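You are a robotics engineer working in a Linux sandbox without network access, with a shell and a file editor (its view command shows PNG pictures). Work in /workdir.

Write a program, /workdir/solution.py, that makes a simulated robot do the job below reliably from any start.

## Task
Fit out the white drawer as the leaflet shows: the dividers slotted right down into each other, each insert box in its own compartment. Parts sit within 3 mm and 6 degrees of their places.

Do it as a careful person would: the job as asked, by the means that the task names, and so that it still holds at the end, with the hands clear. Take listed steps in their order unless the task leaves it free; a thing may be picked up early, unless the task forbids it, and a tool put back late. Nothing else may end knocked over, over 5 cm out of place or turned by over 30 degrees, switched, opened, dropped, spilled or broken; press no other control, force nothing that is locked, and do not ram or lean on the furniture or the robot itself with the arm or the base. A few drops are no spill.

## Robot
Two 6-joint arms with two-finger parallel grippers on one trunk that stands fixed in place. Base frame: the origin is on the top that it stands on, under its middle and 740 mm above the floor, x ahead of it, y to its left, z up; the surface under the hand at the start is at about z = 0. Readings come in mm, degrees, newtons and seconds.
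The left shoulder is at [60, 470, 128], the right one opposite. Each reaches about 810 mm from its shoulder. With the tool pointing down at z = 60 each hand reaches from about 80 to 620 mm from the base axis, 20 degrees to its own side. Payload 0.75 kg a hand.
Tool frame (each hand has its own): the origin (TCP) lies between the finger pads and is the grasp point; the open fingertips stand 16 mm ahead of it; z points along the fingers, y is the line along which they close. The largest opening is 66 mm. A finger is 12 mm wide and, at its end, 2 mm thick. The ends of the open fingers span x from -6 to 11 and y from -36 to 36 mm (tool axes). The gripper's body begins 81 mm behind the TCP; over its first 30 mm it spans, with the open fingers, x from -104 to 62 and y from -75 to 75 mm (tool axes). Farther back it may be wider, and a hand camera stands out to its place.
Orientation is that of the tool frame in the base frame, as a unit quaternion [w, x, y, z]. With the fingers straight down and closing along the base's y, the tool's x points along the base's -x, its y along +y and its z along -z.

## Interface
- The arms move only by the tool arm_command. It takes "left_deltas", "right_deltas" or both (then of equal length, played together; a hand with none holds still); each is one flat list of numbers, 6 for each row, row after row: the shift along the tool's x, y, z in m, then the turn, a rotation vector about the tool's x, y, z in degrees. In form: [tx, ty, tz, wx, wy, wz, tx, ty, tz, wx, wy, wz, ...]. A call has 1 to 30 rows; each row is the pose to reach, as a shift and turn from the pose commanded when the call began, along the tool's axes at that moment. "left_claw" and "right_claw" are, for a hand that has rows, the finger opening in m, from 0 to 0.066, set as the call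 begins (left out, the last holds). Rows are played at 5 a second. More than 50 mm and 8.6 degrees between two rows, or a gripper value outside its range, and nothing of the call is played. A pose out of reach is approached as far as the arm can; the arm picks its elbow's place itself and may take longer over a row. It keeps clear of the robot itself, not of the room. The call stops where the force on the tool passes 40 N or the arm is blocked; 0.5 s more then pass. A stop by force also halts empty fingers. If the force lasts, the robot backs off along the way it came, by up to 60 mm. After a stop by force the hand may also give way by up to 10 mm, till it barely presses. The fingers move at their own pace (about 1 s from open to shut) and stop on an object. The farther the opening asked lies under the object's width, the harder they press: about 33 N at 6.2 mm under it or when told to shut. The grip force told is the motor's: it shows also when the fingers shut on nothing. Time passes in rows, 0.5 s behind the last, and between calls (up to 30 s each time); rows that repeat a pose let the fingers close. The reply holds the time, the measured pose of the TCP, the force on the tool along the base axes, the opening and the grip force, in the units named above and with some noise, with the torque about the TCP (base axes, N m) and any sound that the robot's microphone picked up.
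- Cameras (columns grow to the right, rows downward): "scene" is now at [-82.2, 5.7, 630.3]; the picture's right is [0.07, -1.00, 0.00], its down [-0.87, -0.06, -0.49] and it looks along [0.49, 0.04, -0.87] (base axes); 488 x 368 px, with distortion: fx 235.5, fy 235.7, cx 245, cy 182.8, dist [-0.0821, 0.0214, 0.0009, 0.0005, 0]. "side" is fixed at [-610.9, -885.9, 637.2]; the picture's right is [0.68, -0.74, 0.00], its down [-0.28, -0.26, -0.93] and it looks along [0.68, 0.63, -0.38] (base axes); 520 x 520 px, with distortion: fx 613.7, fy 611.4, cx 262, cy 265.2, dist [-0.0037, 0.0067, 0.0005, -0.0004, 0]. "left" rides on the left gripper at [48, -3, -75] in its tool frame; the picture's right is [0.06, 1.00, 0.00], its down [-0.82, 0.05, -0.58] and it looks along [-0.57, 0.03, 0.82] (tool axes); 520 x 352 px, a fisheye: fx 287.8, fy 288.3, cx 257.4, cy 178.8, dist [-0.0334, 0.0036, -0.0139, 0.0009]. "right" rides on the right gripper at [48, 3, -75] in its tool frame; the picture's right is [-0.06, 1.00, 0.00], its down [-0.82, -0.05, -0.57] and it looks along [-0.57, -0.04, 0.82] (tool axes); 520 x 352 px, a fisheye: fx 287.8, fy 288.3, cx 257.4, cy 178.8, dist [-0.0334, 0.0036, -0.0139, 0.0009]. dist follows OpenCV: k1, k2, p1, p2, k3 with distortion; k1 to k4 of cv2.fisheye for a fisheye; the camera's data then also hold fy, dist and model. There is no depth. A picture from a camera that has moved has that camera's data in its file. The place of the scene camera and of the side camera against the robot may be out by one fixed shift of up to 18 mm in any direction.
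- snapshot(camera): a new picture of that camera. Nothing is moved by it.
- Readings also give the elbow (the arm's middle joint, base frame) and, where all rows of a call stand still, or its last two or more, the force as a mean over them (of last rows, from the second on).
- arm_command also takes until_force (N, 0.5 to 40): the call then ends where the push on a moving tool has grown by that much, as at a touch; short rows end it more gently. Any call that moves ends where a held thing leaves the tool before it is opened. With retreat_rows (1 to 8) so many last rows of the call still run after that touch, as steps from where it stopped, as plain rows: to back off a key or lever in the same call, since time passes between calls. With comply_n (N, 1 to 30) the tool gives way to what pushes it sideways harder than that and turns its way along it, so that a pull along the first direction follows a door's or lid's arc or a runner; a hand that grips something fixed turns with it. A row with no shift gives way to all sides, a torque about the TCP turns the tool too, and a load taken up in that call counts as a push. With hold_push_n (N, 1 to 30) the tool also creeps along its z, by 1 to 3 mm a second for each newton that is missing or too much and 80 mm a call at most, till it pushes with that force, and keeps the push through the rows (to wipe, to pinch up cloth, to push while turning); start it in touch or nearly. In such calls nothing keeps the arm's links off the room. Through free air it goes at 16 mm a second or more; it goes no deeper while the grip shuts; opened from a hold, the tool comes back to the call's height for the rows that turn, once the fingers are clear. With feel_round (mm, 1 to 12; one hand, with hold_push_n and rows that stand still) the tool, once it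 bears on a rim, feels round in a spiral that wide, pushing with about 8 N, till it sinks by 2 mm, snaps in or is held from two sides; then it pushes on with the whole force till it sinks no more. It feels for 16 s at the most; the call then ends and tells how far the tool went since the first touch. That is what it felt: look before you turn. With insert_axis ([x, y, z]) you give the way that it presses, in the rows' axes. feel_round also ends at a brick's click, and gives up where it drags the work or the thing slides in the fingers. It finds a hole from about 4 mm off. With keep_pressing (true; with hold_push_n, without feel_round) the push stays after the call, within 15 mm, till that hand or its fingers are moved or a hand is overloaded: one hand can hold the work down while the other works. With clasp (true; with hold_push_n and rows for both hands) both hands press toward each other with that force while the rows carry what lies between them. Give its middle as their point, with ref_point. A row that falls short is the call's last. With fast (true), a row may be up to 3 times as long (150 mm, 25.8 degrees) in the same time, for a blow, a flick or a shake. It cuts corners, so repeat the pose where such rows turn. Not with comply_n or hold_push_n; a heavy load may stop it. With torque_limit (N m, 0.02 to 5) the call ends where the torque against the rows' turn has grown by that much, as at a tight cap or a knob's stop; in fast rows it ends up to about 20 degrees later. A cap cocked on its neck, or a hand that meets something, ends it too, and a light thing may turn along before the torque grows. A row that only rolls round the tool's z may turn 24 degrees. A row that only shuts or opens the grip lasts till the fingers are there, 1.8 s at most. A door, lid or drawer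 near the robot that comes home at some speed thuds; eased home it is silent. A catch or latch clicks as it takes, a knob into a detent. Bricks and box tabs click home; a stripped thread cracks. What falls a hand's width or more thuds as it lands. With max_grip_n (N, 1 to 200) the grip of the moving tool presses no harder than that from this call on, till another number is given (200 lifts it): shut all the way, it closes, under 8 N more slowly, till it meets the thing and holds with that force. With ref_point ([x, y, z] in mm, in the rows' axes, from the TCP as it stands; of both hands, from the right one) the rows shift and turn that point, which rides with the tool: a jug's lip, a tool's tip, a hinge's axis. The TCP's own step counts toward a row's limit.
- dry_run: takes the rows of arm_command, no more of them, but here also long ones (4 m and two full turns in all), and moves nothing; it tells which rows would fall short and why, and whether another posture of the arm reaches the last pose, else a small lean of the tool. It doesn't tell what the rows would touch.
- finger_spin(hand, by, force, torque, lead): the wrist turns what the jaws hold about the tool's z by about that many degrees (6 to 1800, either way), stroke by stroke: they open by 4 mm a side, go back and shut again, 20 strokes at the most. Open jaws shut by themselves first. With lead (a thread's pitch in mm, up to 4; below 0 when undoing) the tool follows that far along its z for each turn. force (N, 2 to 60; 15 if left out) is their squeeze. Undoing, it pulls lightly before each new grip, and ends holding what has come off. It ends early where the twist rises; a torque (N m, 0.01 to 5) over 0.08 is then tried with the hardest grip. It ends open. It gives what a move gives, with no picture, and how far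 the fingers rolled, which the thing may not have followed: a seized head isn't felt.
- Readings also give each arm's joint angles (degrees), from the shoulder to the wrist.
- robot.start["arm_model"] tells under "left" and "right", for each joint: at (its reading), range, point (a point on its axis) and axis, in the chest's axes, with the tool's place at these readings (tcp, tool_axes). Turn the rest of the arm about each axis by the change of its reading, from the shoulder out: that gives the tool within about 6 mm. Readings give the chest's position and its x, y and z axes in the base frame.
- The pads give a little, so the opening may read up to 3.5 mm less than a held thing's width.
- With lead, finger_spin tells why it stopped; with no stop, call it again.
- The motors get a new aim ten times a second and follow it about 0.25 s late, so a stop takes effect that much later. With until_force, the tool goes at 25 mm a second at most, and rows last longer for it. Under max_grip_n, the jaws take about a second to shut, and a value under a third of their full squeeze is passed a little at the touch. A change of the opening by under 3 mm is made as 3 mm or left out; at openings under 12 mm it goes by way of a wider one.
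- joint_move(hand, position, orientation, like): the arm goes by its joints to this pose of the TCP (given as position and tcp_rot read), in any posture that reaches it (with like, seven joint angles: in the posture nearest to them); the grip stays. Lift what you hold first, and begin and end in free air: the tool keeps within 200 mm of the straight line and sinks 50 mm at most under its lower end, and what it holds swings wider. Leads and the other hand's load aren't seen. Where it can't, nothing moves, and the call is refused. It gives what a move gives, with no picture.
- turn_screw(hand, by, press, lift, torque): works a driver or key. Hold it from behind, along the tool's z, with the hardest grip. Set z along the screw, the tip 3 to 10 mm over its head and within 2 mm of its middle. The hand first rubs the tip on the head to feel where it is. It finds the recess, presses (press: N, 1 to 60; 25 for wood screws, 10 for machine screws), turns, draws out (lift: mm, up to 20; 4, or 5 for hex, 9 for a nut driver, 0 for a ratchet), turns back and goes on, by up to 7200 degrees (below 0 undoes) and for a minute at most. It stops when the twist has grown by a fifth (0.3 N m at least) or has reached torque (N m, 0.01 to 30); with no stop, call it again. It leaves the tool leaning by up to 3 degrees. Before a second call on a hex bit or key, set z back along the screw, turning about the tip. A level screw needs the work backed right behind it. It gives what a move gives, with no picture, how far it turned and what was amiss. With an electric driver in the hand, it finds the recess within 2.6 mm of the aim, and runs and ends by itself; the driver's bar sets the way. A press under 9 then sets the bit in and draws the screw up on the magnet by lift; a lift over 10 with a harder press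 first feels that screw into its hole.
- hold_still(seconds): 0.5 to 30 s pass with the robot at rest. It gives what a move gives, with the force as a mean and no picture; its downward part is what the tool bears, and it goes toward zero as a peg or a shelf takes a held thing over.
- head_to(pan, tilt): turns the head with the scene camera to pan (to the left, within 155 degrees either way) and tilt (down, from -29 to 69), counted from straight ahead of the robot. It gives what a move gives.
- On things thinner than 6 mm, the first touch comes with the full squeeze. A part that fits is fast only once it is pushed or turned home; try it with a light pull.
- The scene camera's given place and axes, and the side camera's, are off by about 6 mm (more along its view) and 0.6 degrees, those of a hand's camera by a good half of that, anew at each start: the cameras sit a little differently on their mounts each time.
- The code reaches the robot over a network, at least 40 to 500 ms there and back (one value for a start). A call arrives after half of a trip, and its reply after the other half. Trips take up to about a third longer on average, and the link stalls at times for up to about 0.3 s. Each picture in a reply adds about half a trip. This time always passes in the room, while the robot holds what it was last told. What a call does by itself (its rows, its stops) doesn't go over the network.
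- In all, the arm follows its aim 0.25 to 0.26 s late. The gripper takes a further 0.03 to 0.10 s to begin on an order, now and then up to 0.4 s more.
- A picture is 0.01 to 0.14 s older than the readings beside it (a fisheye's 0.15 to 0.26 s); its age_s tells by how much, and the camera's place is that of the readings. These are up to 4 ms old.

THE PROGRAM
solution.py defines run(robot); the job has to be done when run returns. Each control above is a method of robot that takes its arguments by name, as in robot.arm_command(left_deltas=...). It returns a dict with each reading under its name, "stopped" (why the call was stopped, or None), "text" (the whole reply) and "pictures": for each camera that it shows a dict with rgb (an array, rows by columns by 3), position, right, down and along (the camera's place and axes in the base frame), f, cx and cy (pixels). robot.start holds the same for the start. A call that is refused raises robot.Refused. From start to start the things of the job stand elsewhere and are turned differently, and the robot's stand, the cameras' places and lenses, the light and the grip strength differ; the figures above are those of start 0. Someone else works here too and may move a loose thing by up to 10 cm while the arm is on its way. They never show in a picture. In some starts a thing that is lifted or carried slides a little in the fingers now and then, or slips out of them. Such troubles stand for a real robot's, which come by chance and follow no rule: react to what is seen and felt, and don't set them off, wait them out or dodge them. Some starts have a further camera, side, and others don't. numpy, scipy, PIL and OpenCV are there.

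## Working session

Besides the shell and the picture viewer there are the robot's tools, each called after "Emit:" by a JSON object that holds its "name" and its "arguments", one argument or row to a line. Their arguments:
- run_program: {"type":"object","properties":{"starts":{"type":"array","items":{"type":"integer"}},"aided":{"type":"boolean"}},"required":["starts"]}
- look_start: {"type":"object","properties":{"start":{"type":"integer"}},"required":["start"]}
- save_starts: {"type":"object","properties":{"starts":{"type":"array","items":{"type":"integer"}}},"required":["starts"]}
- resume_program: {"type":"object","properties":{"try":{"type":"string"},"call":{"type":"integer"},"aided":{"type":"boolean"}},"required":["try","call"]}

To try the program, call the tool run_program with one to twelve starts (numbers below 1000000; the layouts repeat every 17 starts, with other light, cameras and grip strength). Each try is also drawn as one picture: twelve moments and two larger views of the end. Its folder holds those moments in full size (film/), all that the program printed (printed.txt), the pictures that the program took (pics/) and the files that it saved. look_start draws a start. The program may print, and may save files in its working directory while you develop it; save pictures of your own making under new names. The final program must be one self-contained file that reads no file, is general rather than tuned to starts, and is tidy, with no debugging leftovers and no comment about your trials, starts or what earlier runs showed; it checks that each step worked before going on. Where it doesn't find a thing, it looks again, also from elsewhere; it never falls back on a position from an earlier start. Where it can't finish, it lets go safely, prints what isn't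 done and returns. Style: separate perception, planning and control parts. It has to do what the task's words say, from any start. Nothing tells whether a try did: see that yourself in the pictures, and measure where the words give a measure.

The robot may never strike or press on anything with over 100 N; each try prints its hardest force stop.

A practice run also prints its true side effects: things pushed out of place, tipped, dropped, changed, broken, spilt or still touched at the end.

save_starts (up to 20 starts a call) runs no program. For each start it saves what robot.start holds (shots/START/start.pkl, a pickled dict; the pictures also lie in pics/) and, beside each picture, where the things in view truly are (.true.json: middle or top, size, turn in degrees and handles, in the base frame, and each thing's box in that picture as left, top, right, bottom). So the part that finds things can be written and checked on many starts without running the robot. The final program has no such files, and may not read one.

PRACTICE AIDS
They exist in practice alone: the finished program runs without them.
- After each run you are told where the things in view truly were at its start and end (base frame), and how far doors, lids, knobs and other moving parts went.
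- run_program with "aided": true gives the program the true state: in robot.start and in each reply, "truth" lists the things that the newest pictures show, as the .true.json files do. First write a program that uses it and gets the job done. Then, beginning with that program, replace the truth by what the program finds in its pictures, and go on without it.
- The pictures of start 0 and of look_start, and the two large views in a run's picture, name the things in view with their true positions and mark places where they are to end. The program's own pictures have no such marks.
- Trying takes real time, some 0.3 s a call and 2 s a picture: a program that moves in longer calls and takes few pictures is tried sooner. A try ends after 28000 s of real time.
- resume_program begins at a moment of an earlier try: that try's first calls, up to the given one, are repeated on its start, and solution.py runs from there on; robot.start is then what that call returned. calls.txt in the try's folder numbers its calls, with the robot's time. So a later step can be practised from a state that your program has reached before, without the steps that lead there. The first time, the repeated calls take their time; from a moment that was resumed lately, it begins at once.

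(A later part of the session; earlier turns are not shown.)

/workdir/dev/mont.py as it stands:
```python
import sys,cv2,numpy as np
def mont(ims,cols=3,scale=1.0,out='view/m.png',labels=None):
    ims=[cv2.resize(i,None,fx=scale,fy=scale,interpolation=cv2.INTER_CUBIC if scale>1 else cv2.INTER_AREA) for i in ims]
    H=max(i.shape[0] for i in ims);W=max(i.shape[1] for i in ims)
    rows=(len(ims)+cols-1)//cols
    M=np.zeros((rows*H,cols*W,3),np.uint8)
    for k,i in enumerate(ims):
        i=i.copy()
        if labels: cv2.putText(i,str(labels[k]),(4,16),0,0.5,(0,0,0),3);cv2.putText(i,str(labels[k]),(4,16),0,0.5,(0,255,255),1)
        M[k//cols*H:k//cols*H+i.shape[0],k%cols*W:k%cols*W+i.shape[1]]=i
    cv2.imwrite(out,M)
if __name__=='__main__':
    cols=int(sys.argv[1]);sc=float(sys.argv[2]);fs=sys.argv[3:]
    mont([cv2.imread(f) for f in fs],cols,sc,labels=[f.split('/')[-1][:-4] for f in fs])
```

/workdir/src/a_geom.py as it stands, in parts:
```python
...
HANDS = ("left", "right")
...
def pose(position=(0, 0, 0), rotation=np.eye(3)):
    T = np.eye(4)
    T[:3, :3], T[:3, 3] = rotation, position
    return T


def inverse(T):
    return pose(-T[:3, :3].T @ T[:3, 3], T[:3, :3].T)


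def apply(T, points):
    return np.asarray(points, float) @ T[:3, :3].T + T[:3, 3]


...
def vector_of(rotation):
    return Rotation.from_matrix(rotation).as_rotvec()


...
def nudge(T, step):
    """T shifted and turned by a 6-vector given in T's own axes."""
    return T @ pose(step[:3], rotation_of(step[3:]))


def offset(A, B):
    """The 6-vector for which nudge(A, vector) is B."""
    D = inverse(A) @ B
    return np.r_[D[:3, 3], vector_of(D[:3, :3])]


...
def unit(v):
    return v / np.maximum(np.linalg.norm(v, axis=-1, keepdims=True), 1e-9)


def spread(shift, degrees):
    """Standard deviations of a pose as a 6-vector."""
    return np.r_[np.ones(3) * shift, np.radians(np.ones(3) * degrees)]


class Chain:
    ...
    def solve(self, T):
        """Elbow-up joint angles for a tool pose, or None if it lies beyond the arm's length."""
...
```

View /workdir/view/m.png

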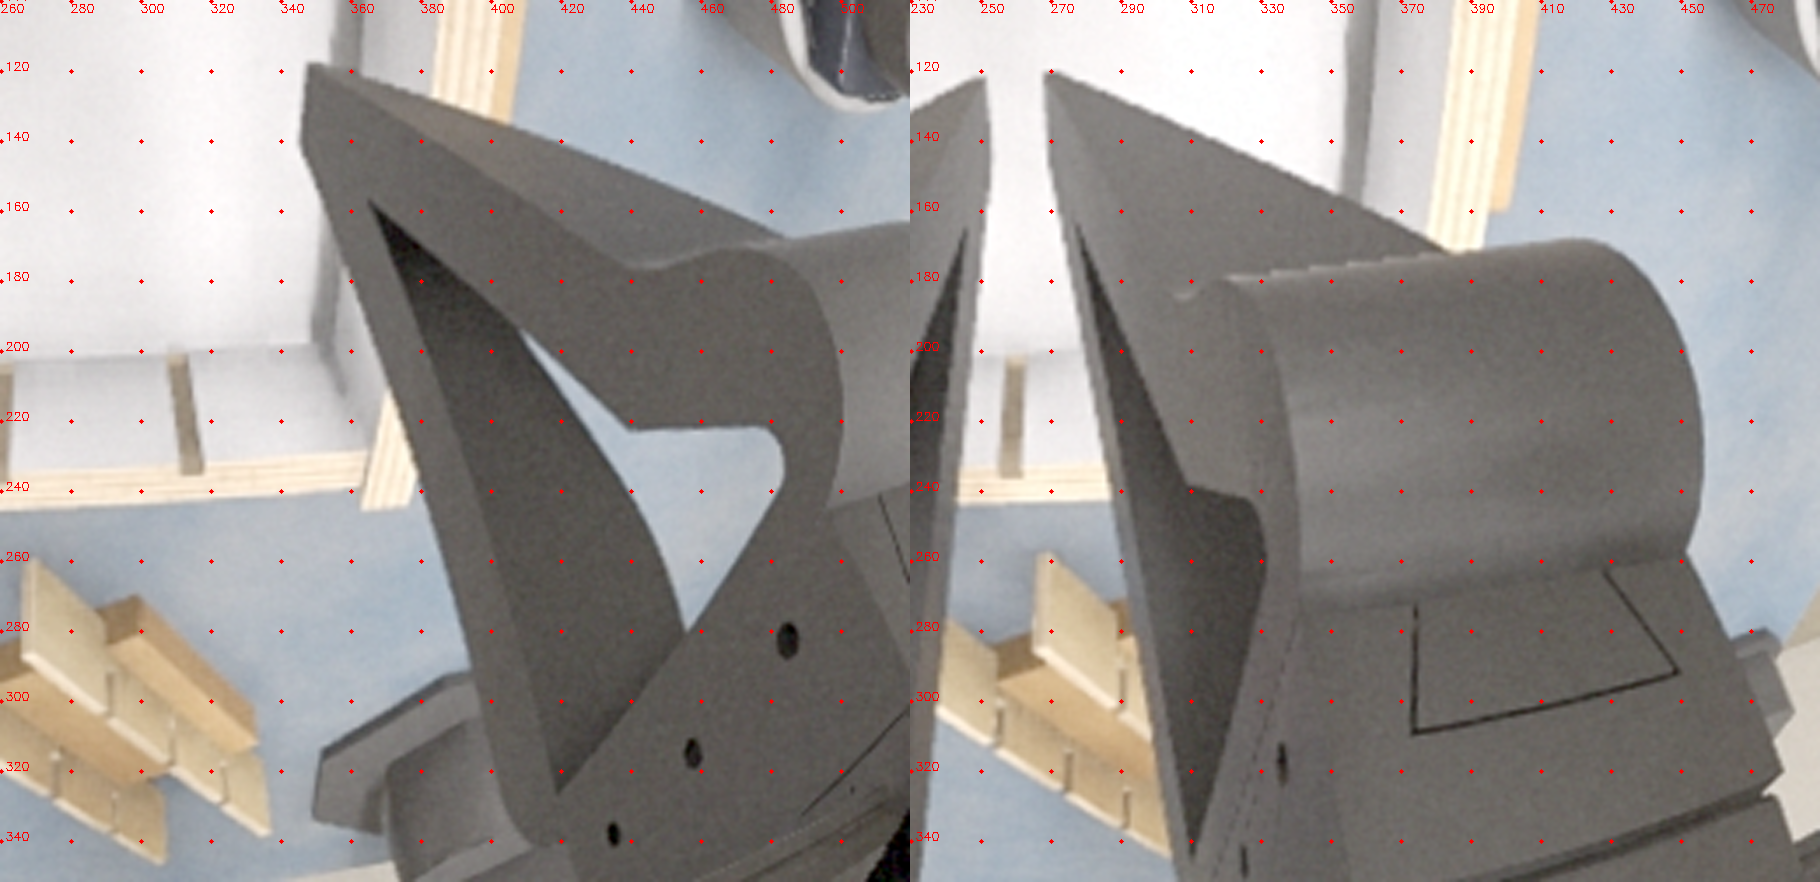

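```bash
cd /workdir; cat > src/b_picture.py <<'E'


# ======================================================================
# Perception: pictures
# ======================================================================

class Picture:
    """A camera's picture with its lens model and the place that the robot gives for it."""

    FIELD = 1.03      # radians from the axis; beyond it a fisheye's picture is black

    def __init__(self, data):
        self.rgb = np.asarray(data["rgb"], np.float32)
        self.size = np.array(self.rgb.shape[1::-1])
        self.focal = np.array([data["f"], data.get("fy", data["f"])])
        self.centre = np.array([data["cx"], data["cy"]])
        self.dist = np.asarray(data.get("dist", np.zeros(5)), float)
        self.fisheye = data.get("model") == "fisheye"
        u, _, vt = np.linalg.svd(np.c_[data["right"], data["down"], data["along"]])
        self.given = pose(data["position"], u @ vt)

    def project(self, points):
        """Pixels of points given in the camera's frame."""
        k = self.dist
        if self.fisheye:
            radius = np.maximum(np.hypot(points[..., 0], points[..., 1]), 1e-9)
            angle = np.arctan2(radius, points[..., 2])
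            a = np.minimum(angle, 1.2) ** 2
            scale = angle * (1 + a * (k[0] + a * (k[1] + a * (k[2] + a * k[3])))) / radius
            return points[..., :2] * scale[..., None] * self.focal + self.centre
        x, y = np.moveaxis(points[..., :2] / np.maximum(points[..., 2:], 1.0), -1, 0)
        r = np.minimum(x * x + y * y, 4.0)
        scale = 1 + r * (k[0] + r * (k[1] + r * k[4]))
        return np.stack([x * scale + 2 * k[2] * x * y + k[3] * (r + 2 * x * x),
                         y * scale + 2 * k[3] * x * y + k[2] * (r + 2 * y * y)], -1) * self.focal + self.centre

    def rays(self, pixels):
        """Unit directions, in the camera's frame, through pixels."""
        flat = (np.asarray(pixels, float).reshape(-1, 1, 2) - self.centre) / self.focal
        undistort = cv2.fisheye.undistortPoints if self.fisheye else cv2.undistortPoints
        flat = undistort(flat, np.eye(3), self.dist).reshape(np.shape(pixels))
        return unit(np.concatenate([flat, np.ones_like(flat[..., :1])], -1))

    def covers(self, pixels, margin=2):
        inside = np.all((pixels >= margin) & (pixels <= self.size - 1 - margin), -1)
        if self.fisheye:
            inside &= np.linalg.norm(pixels - self.centre, axis=-1) < self.FIELD * self.focal[0] * 0.94 - margin
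        return inside


def sample(image, pixels, method=cv2.INTER_LINEAR):
    """Values of an image at pixels (any leading shape)."""
    shape = pixels.shape[:-1]
    count = int(np.prod(shape))
    grid = np.zeros((count // 512 + 1, 512, 2), np.float32)
    grid.reshape(-1, 2)[:count] = pixels.reshape(-1, 2)
    values = cv2.remap(image, grid, None, method, borderMode=cv2.BORDER_REPLICATE)
    return values.reshape((-1,) + image.shape[2:])[:count].reshape(shape + image.shape[2:])
E
cat > dev/common.py <<'E'
import sys,pickle,glob,json,time
for f in sorted(glob.glob('/workdir/src/*.py')): exec(compile(open(f).read(),f,'exec'))
sys.path.insert(0,'/workdir/dev')
from mont import mont
np.set_printoptions(suppress=True,precision=2,linewidth=200)
def reading(r,h):
    q=r[h+'_tcp_rot']
    return pose(np.array(r[h+'_position'],float), Rotation.from_quat([q[1],q[2],q[3],q[0]]).as_matrix())
def start(s): return pickle.load(open(f'/workdir/shots/{s}/start.pkl','rb'))
def truth(s):
    seen={}
    for f in glob.glob(f'/workdir/shots/{s}/pics/*.true.json'):
        for t in json.load(open(f))['things']: seen[(t['name'],tuple(t['centre']))]=t
    return list(seen.values())
E
cat > dev/fing.py <<'E'
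exec(open('dev/common.py').read())
from scipy.optimize import least_squares
S=pickle.load(open('dev/sweep.pkl','rb'))
M0={}
for h in HANDS:
    Ms=[inverse(reading(s[1],h))@Picture(s[2]).given for s in S[h]]
    M0[h]=pose(np.mean([m[:3,3] for m in Ms],0),Rotation.from_matrix([m[:3,:3] for m in Ms]).mean().as_matrix())
    print(h,M0[h][:3,3],np.degrees(vector_of(M0[h][:3,:3])),np.std([offset(M0[h],m) for m in Ms],0)*[1,1,1,57,57,57])
p=Picture(S['right'][0][2]);M=M0['right']
def tri(a,b):
    A=np.zeros((3,3));B=np.zeros(3)
    for uv,w in ((a,66),(b,6)):
        d=M[:3,:3]@p.rays(np.array(uv,float)); o=M[:3,3]-Y*w/2
        Q=np.eye(3)-np.outer(d,d);A+=Q;B+=Q@o
    return np.linalg.solve(A,B)
for n,a,b in (('tip near',(347.5,117.5),(267.7,120)),('tip far',(345.5,141),(268.5,143)),('apex',(365,156),(276,162)),('hole',(484.5,282),(335.5,318)),('crook',(444,177),(307,185)),('knuckle',(500,215),(340,245)),('win',(440,222),(308,238))):
    print(n,tri(a,b))
def plane(uv,w,y):
    d=M[:3,:3]@p.rays(np.array(uv,float)); o=M[:3,3]-Y*w/2
    return o+d*(y-o[1])/d[1]
print(plane((403,325),66,0),plane((370,200),66,0))
for y in (20,24,28):
    print([plane(uv,6,y) for uv in ((383,171),(424,168),(447,185),(456,225),(452,258),(478,320))])
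E
python3 dev/fing.py
```

```text
left [ 48.17  -1.69 -73.88] [-28.18 -26.44  83.63] [0.15 0.17 0.16 0.05 0.04 0.05]
right [ 49.21   1.58 -75.52] [-26.77 -28.54  90.21] [0.15 0.16 0.15 0.04 0.05 0.04]
tip near [ 7.46 -0.31 21.04]
tip far [-2.06 -0.42 20.58]
apex [0.98 1.51 2.88]
hole [ 10.37   7.74 -56.47]
crook [ 18.33   5.64 -34.08]
knuckle [ 22.17   7.38 -51.58]
win [  9.2    5.72 -38.33]
[-13.59   0.   -50.17] [ -6.15   0.   -10.77]
[array([ 20.77,  20.  , -34.35]), array([ 29.53,  20.  , -46.77]), array([ 30.95,  20.  , -52.62]), array([ 28.4 ,  20.  , -56.87]), array([ 24.9,  20. , -58.9]), array([ 24.63,  20.  , -67.78])]
[array([ 15.46,  24.  , -26.67]), array([ 25.86,  24.  , -41.41]), array([ 27.54,  24.  , -48.34]), array([ 24.52,  24.  , -53.39]), array([ 20.36,  24.  , -55.79]), array([ 20.04,  24.  , -66.34])]
[array([ 10.15,  28.  , -18.98]), array([ 22.18,  28.  , -36.04]), array([ 24.13,  28.  , -44.07]), array([ 20.63,  28.  , -49.91]), array([ 15.82,  28.  , -52.69]), array([ 15.44,  28.  , -64.89])]
```

```bash
cd /workdir; cat > dev/fing2.py <<'E'
exec(open('dev/fing.py').read().split("p=Picture(S")[0])
views=[]
for hi,h in enumerate(HANDS):
    for s,w in zip(S[h][:7],(66,56,46,36,26,16,6)): views.append((hi,h,Picture(s[2]),w))
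for s in range(1,17):
    d=start(s)
    for hi,h in enumerate(HANDS): views.append((2*s+hi,h,Picture(d['pictures'][h]),66))
g0=np.array([-13.6,-2,7.5,17,1.5,18,22, 18,-50,9,24, 0,0])
def outline(g):
    y0,y1=g[11],g[12]
    V=[(g[0],y1,-50),(g[1],y0,g[3]),(g[2],y0,g[3]),(g[2],g[4],g[3]),(g[5],g[6],-30)]
    V=np.array(V);P=[];T=[]
    for a,b,ts in ((0,1,np.linspace(0.05,.95,24)),(1,2,np.linspace(.2,.8,4)),(3,4,np.linspace(.03,.85,20))):
        P+=[V[a]+(V[b]-V[a])*t for t in ts];T+=[unit(V[b]-V[a])]*len(ts)
    a0=np.radians(38)
    for y in np.linspace(10,g[10]-2,8): P.append((g[7]+g[9]*np.cos(a0),y,g[8]+g[9]*np.sin(a0)));T.append(Y)
    for a in np.radians(np.linspace(20,-50,8)): P.append((g[7]+g[9]*np.cos(a),g[10],g[8]+g[9]*np.sin(a)));T.append((np.sin(a),0,-np.cos(a)))
    return np.array(P),np.array(T,float)
def proj(g,m,v):
    i,h,p,w=v;P,T=outline(g);P=P+Y*w/2;F=np.array([1,-1,1])
    C=inverse(nudge(M0[h],m))
    P=np.r_[P,P*F];T=np.r_[T,-T*F]
    uv=p.project(apply(C,P));t=unit(p.project(apply(C,P+T*.1))-uv)
    return uv,np.c_[t[:,1],-t[:,0]]
g=g0.copy();m=np.zeros((34,6));sig=spread(3,.35)
def find(v,uv,n,R):
    p=v[2];gray=cv2.GaussianBlur(p.rgb.mean(2),(0,0),.7)
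    s=np.arange(-R-2,R+2.01,.25)
    pr=sample(gray,uv[:,None]+n[:,None]*s[None,:,None],cv2.INTER_CUBIC)
    gr=pr[:,8:]-pr[:,:-8]; s=s[4:-4]
    rel=gr/(pr[:,:-8]+15)
    k=np.argmax(np.minimum(gr,40)*np.exp(-.5*(s/R)**2)*(rel>.3)+gr*.3,1)
    ok=p.covers(uv,4)&(rel[np.arange(len(k)),k]>.4)
    return uv+n*s[k][:,None],ok
from scipy.sparse import lil_matrix
for R in (20,14,10,6,4,3,2,2):
    obs=[]
    for v in views:
        uv,n=proj(g,m[v[0]],v);t,ok=find(v,uv,n,R);obs.append((t,n,ok))
    def res(x):
        g=x[:13];m=x[13:].reshape(-1,6)*sig
        r=[(g-g0)/np.r_[np.ones(11)*5,.5,.5],x[13:]]
        for v,(t,n,ok) in zip(views,obs):
            e=((proj(g,m[v[0]],v)[0]-t)*n).sum(1)[ok]
            c=R/4
            r.append(np.sign(e)*np.sqrt(np.log1p((e/c)**2))*c/(.3+R/10))
        return np.concatenate(r)
    x=np.r_[g,(m/sig).ravel()]
    sp=lil_matrix((len(res(x)),len(x)));sp[:,:13]=1
    for k in range(len(x)):sp[k,k]=1
    o=len(x)
    for v,ob in zip(views,obs): sp[o:o+ob[2].sum(),13+6*v[0]:19+6*v[0]]=1;o+=ob[2].sum()
    sol=least_squares(res,x,jac_sparsity=sp,max_nfev=8,tr_options=dict(atol=1e-12,btol=1e-12,maxiter=3000));x=sol.x
    g=x[:13];m=x[13:].reshape(-1,6)*sig
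    print(R,g,np.median(abs(sol.fun[len(x):]))*(.3+R/10))
print(m*[1,1,1,57.3,57.3,57.3]);print(m[::2].mean(0)*[1,1,1,57.3,57.3,57.3],m[1::2].mean(0)*[1,1,1,57.3,57.3,57.3])
ims=[]
for k in (0,6,7,13,20,29):
    v=views[k];im=cv2.resize(v[2].rgb[...,::-1].astype(np.uint8),None,fx=1.2,fy=1.2)
    for u in proj(g,m[v[0]],v)[0]: cv2.circle(im,tuple(((u+.5)*1.2).astype(int)),1,(0,0,255),-1)
    ims.append(im)
mont(ims,3)
pickle.dump((M0,g,m),open('dev/mounts.pkl','wb'))
E
time python3 dev/fing2.py
```

```text
left [ 48.17  -1.69 -73.88] [-28.18 -26.44  83.63] [0.15 0.17 0.16 0.05 0.04 0.05]
right [ 49.21   1.58 -75.52] [-26.77 -28.54  90.21] [0.15 0.16 0.15 0.04 0.05 0.04]
20 [-23.07  -1.22   8.68  17.53   2.33  18.61  21.63  14.82 -47.91  11.88  26.5    0.11   5.64] 0.2755077006680454
14 [-24.28  -1.26   8.64  16.85   1.93  18.31  21.47  16.92 -48.65  10.25  26.79   0.13   6.27] 0.21838929954951994
10 [-24.52  -1.19   8.66  16.65   1.95  18.38  21.16  16.88 -49.06  10.36  26.67   0.1    6.4 ] 0.2040314622798809
6 [-24.71  -1.14   8.74  16.57   1.89  18.36  21.14  16.91 -49.12  10.29  26.72   0.08   6.49] 0.18433779434364667
4 [-24.75  -1.14   8.78  16.54   1.86  18.35  21.11  17.01 -49.19  10.2   26.69   0.08   6.51] 0.14240926184329367
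3 [-24.78  -1.13   8.8   16.49   1.83  18.32  21.14  17.03 -49.22  10.17  26.7    0.08   6.52] 0.04538541827437156
2 [-24.77  -1.13   8.79  16.47   1.86  18.31  21.14  17.09 -49.28  10.14  26.65   0.08   6.52] 0.01906778515713585
2 [-24.77  -1.12   8.78  16.46   1.91  18.33  21.09  17.13 -49.29  10.11  26.64   0.07   6.52] 0.016535812282459764
[[-2.26  0.38 -6.07 -0.07  0.07 -0.32]
 [ 0.14  1.32 -5.76 -0.04 -0.03  0.37]
 [-0.28  3.58 -6.36 -0.08 -0.04  0.06]
 [ 1.4   1.04 -2.82  0.33  0.18  0.24]
 [-3.27  1.68  2.92 -0.15  0.58  0.34]
 [ 1.92 -3.16  2.56 -0.11  0.19  0.16]
 [-2.32  0.84  3.22 -0.01  0.08  0.07]
 [ 1.28  0.1   4.62 -0.01  0.06  0.44]
 [-1.99 -2.13 -1.64  0.34  0.21  0.16]
 [-0.08  0.36  3.65 -0.17 -0.07  0.38]
 [-3.82  1.68  2.65 -0.05  0.05  0.14]
 [ 2.93  1.19 -6.48 -0.15 -0.06  0.36]
 [ 0.86  1.09 -5.64  0.08  0.35 -0.21]
 [-3.08  0.96  2.35 -0.15 -0.2   0.21]
 [-0.93  0.17 -2.8   0.15  0.28 -0.1 ]
 [ 0.87 -3.32  8.19 -0.28 -0.03 -0.09]
 [ 0.72  3.93 -6.97  0.03  0.09  0.19]
 [ 5.08  1.51 -5.63  0.15 -0.04  0.53]
 [-1.53 -2.92 -3.18  0.46  0.09  0.18]
 [-0.69  2.64 -7.12 -0.12  0.11 -0.32]
 [-2.92 -2.15  2.45  0.03 -0.07 -0.04]
 [ 5.97  0.3   0.83 -0.16 -0.14 -0.02]
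 [-0.09  1.18 -0.6  -0.14  0.17 -0.01]
 [-0.52  1.31  6.29  0.05 -0.03  0.23]
 [-3.05 -2.4   1.26  0.1  -0.08  0.09]
 [ 3.67  0.37 -3.25 -0.24 -0.04  0.4 ]
 [ 1.    0.22 -0.63  0.11  0.04  0.05]
 [ 3.83  1.77 -1.83 -0.21  0.17  0.31]
 [-3.33  0.19  0.52  0.07 -0.09 -0.45]
 [ 1.83 -0.99 -0.7   0.06  0.21 -0.23]
 [-2.62 -1.98 -1.71 -0.26  0.43  0.09]
 [ 0.95 -0.94  0.68 -0.26 -0.24  0.12]
 [-0.49 -0.3   0.76  0.37  0.43  0.17]
 [ 1.18  0.95  2.65 -0.06 -0.09  0.59]]
[-1.55  0.18 -1.28  0.06  0.15  0.02] [ 1.57  0.32 -0.1  -0.08 -0.    0.22]
real	0m26.063s
user	0m25.942s
sys	0m0.256s
```

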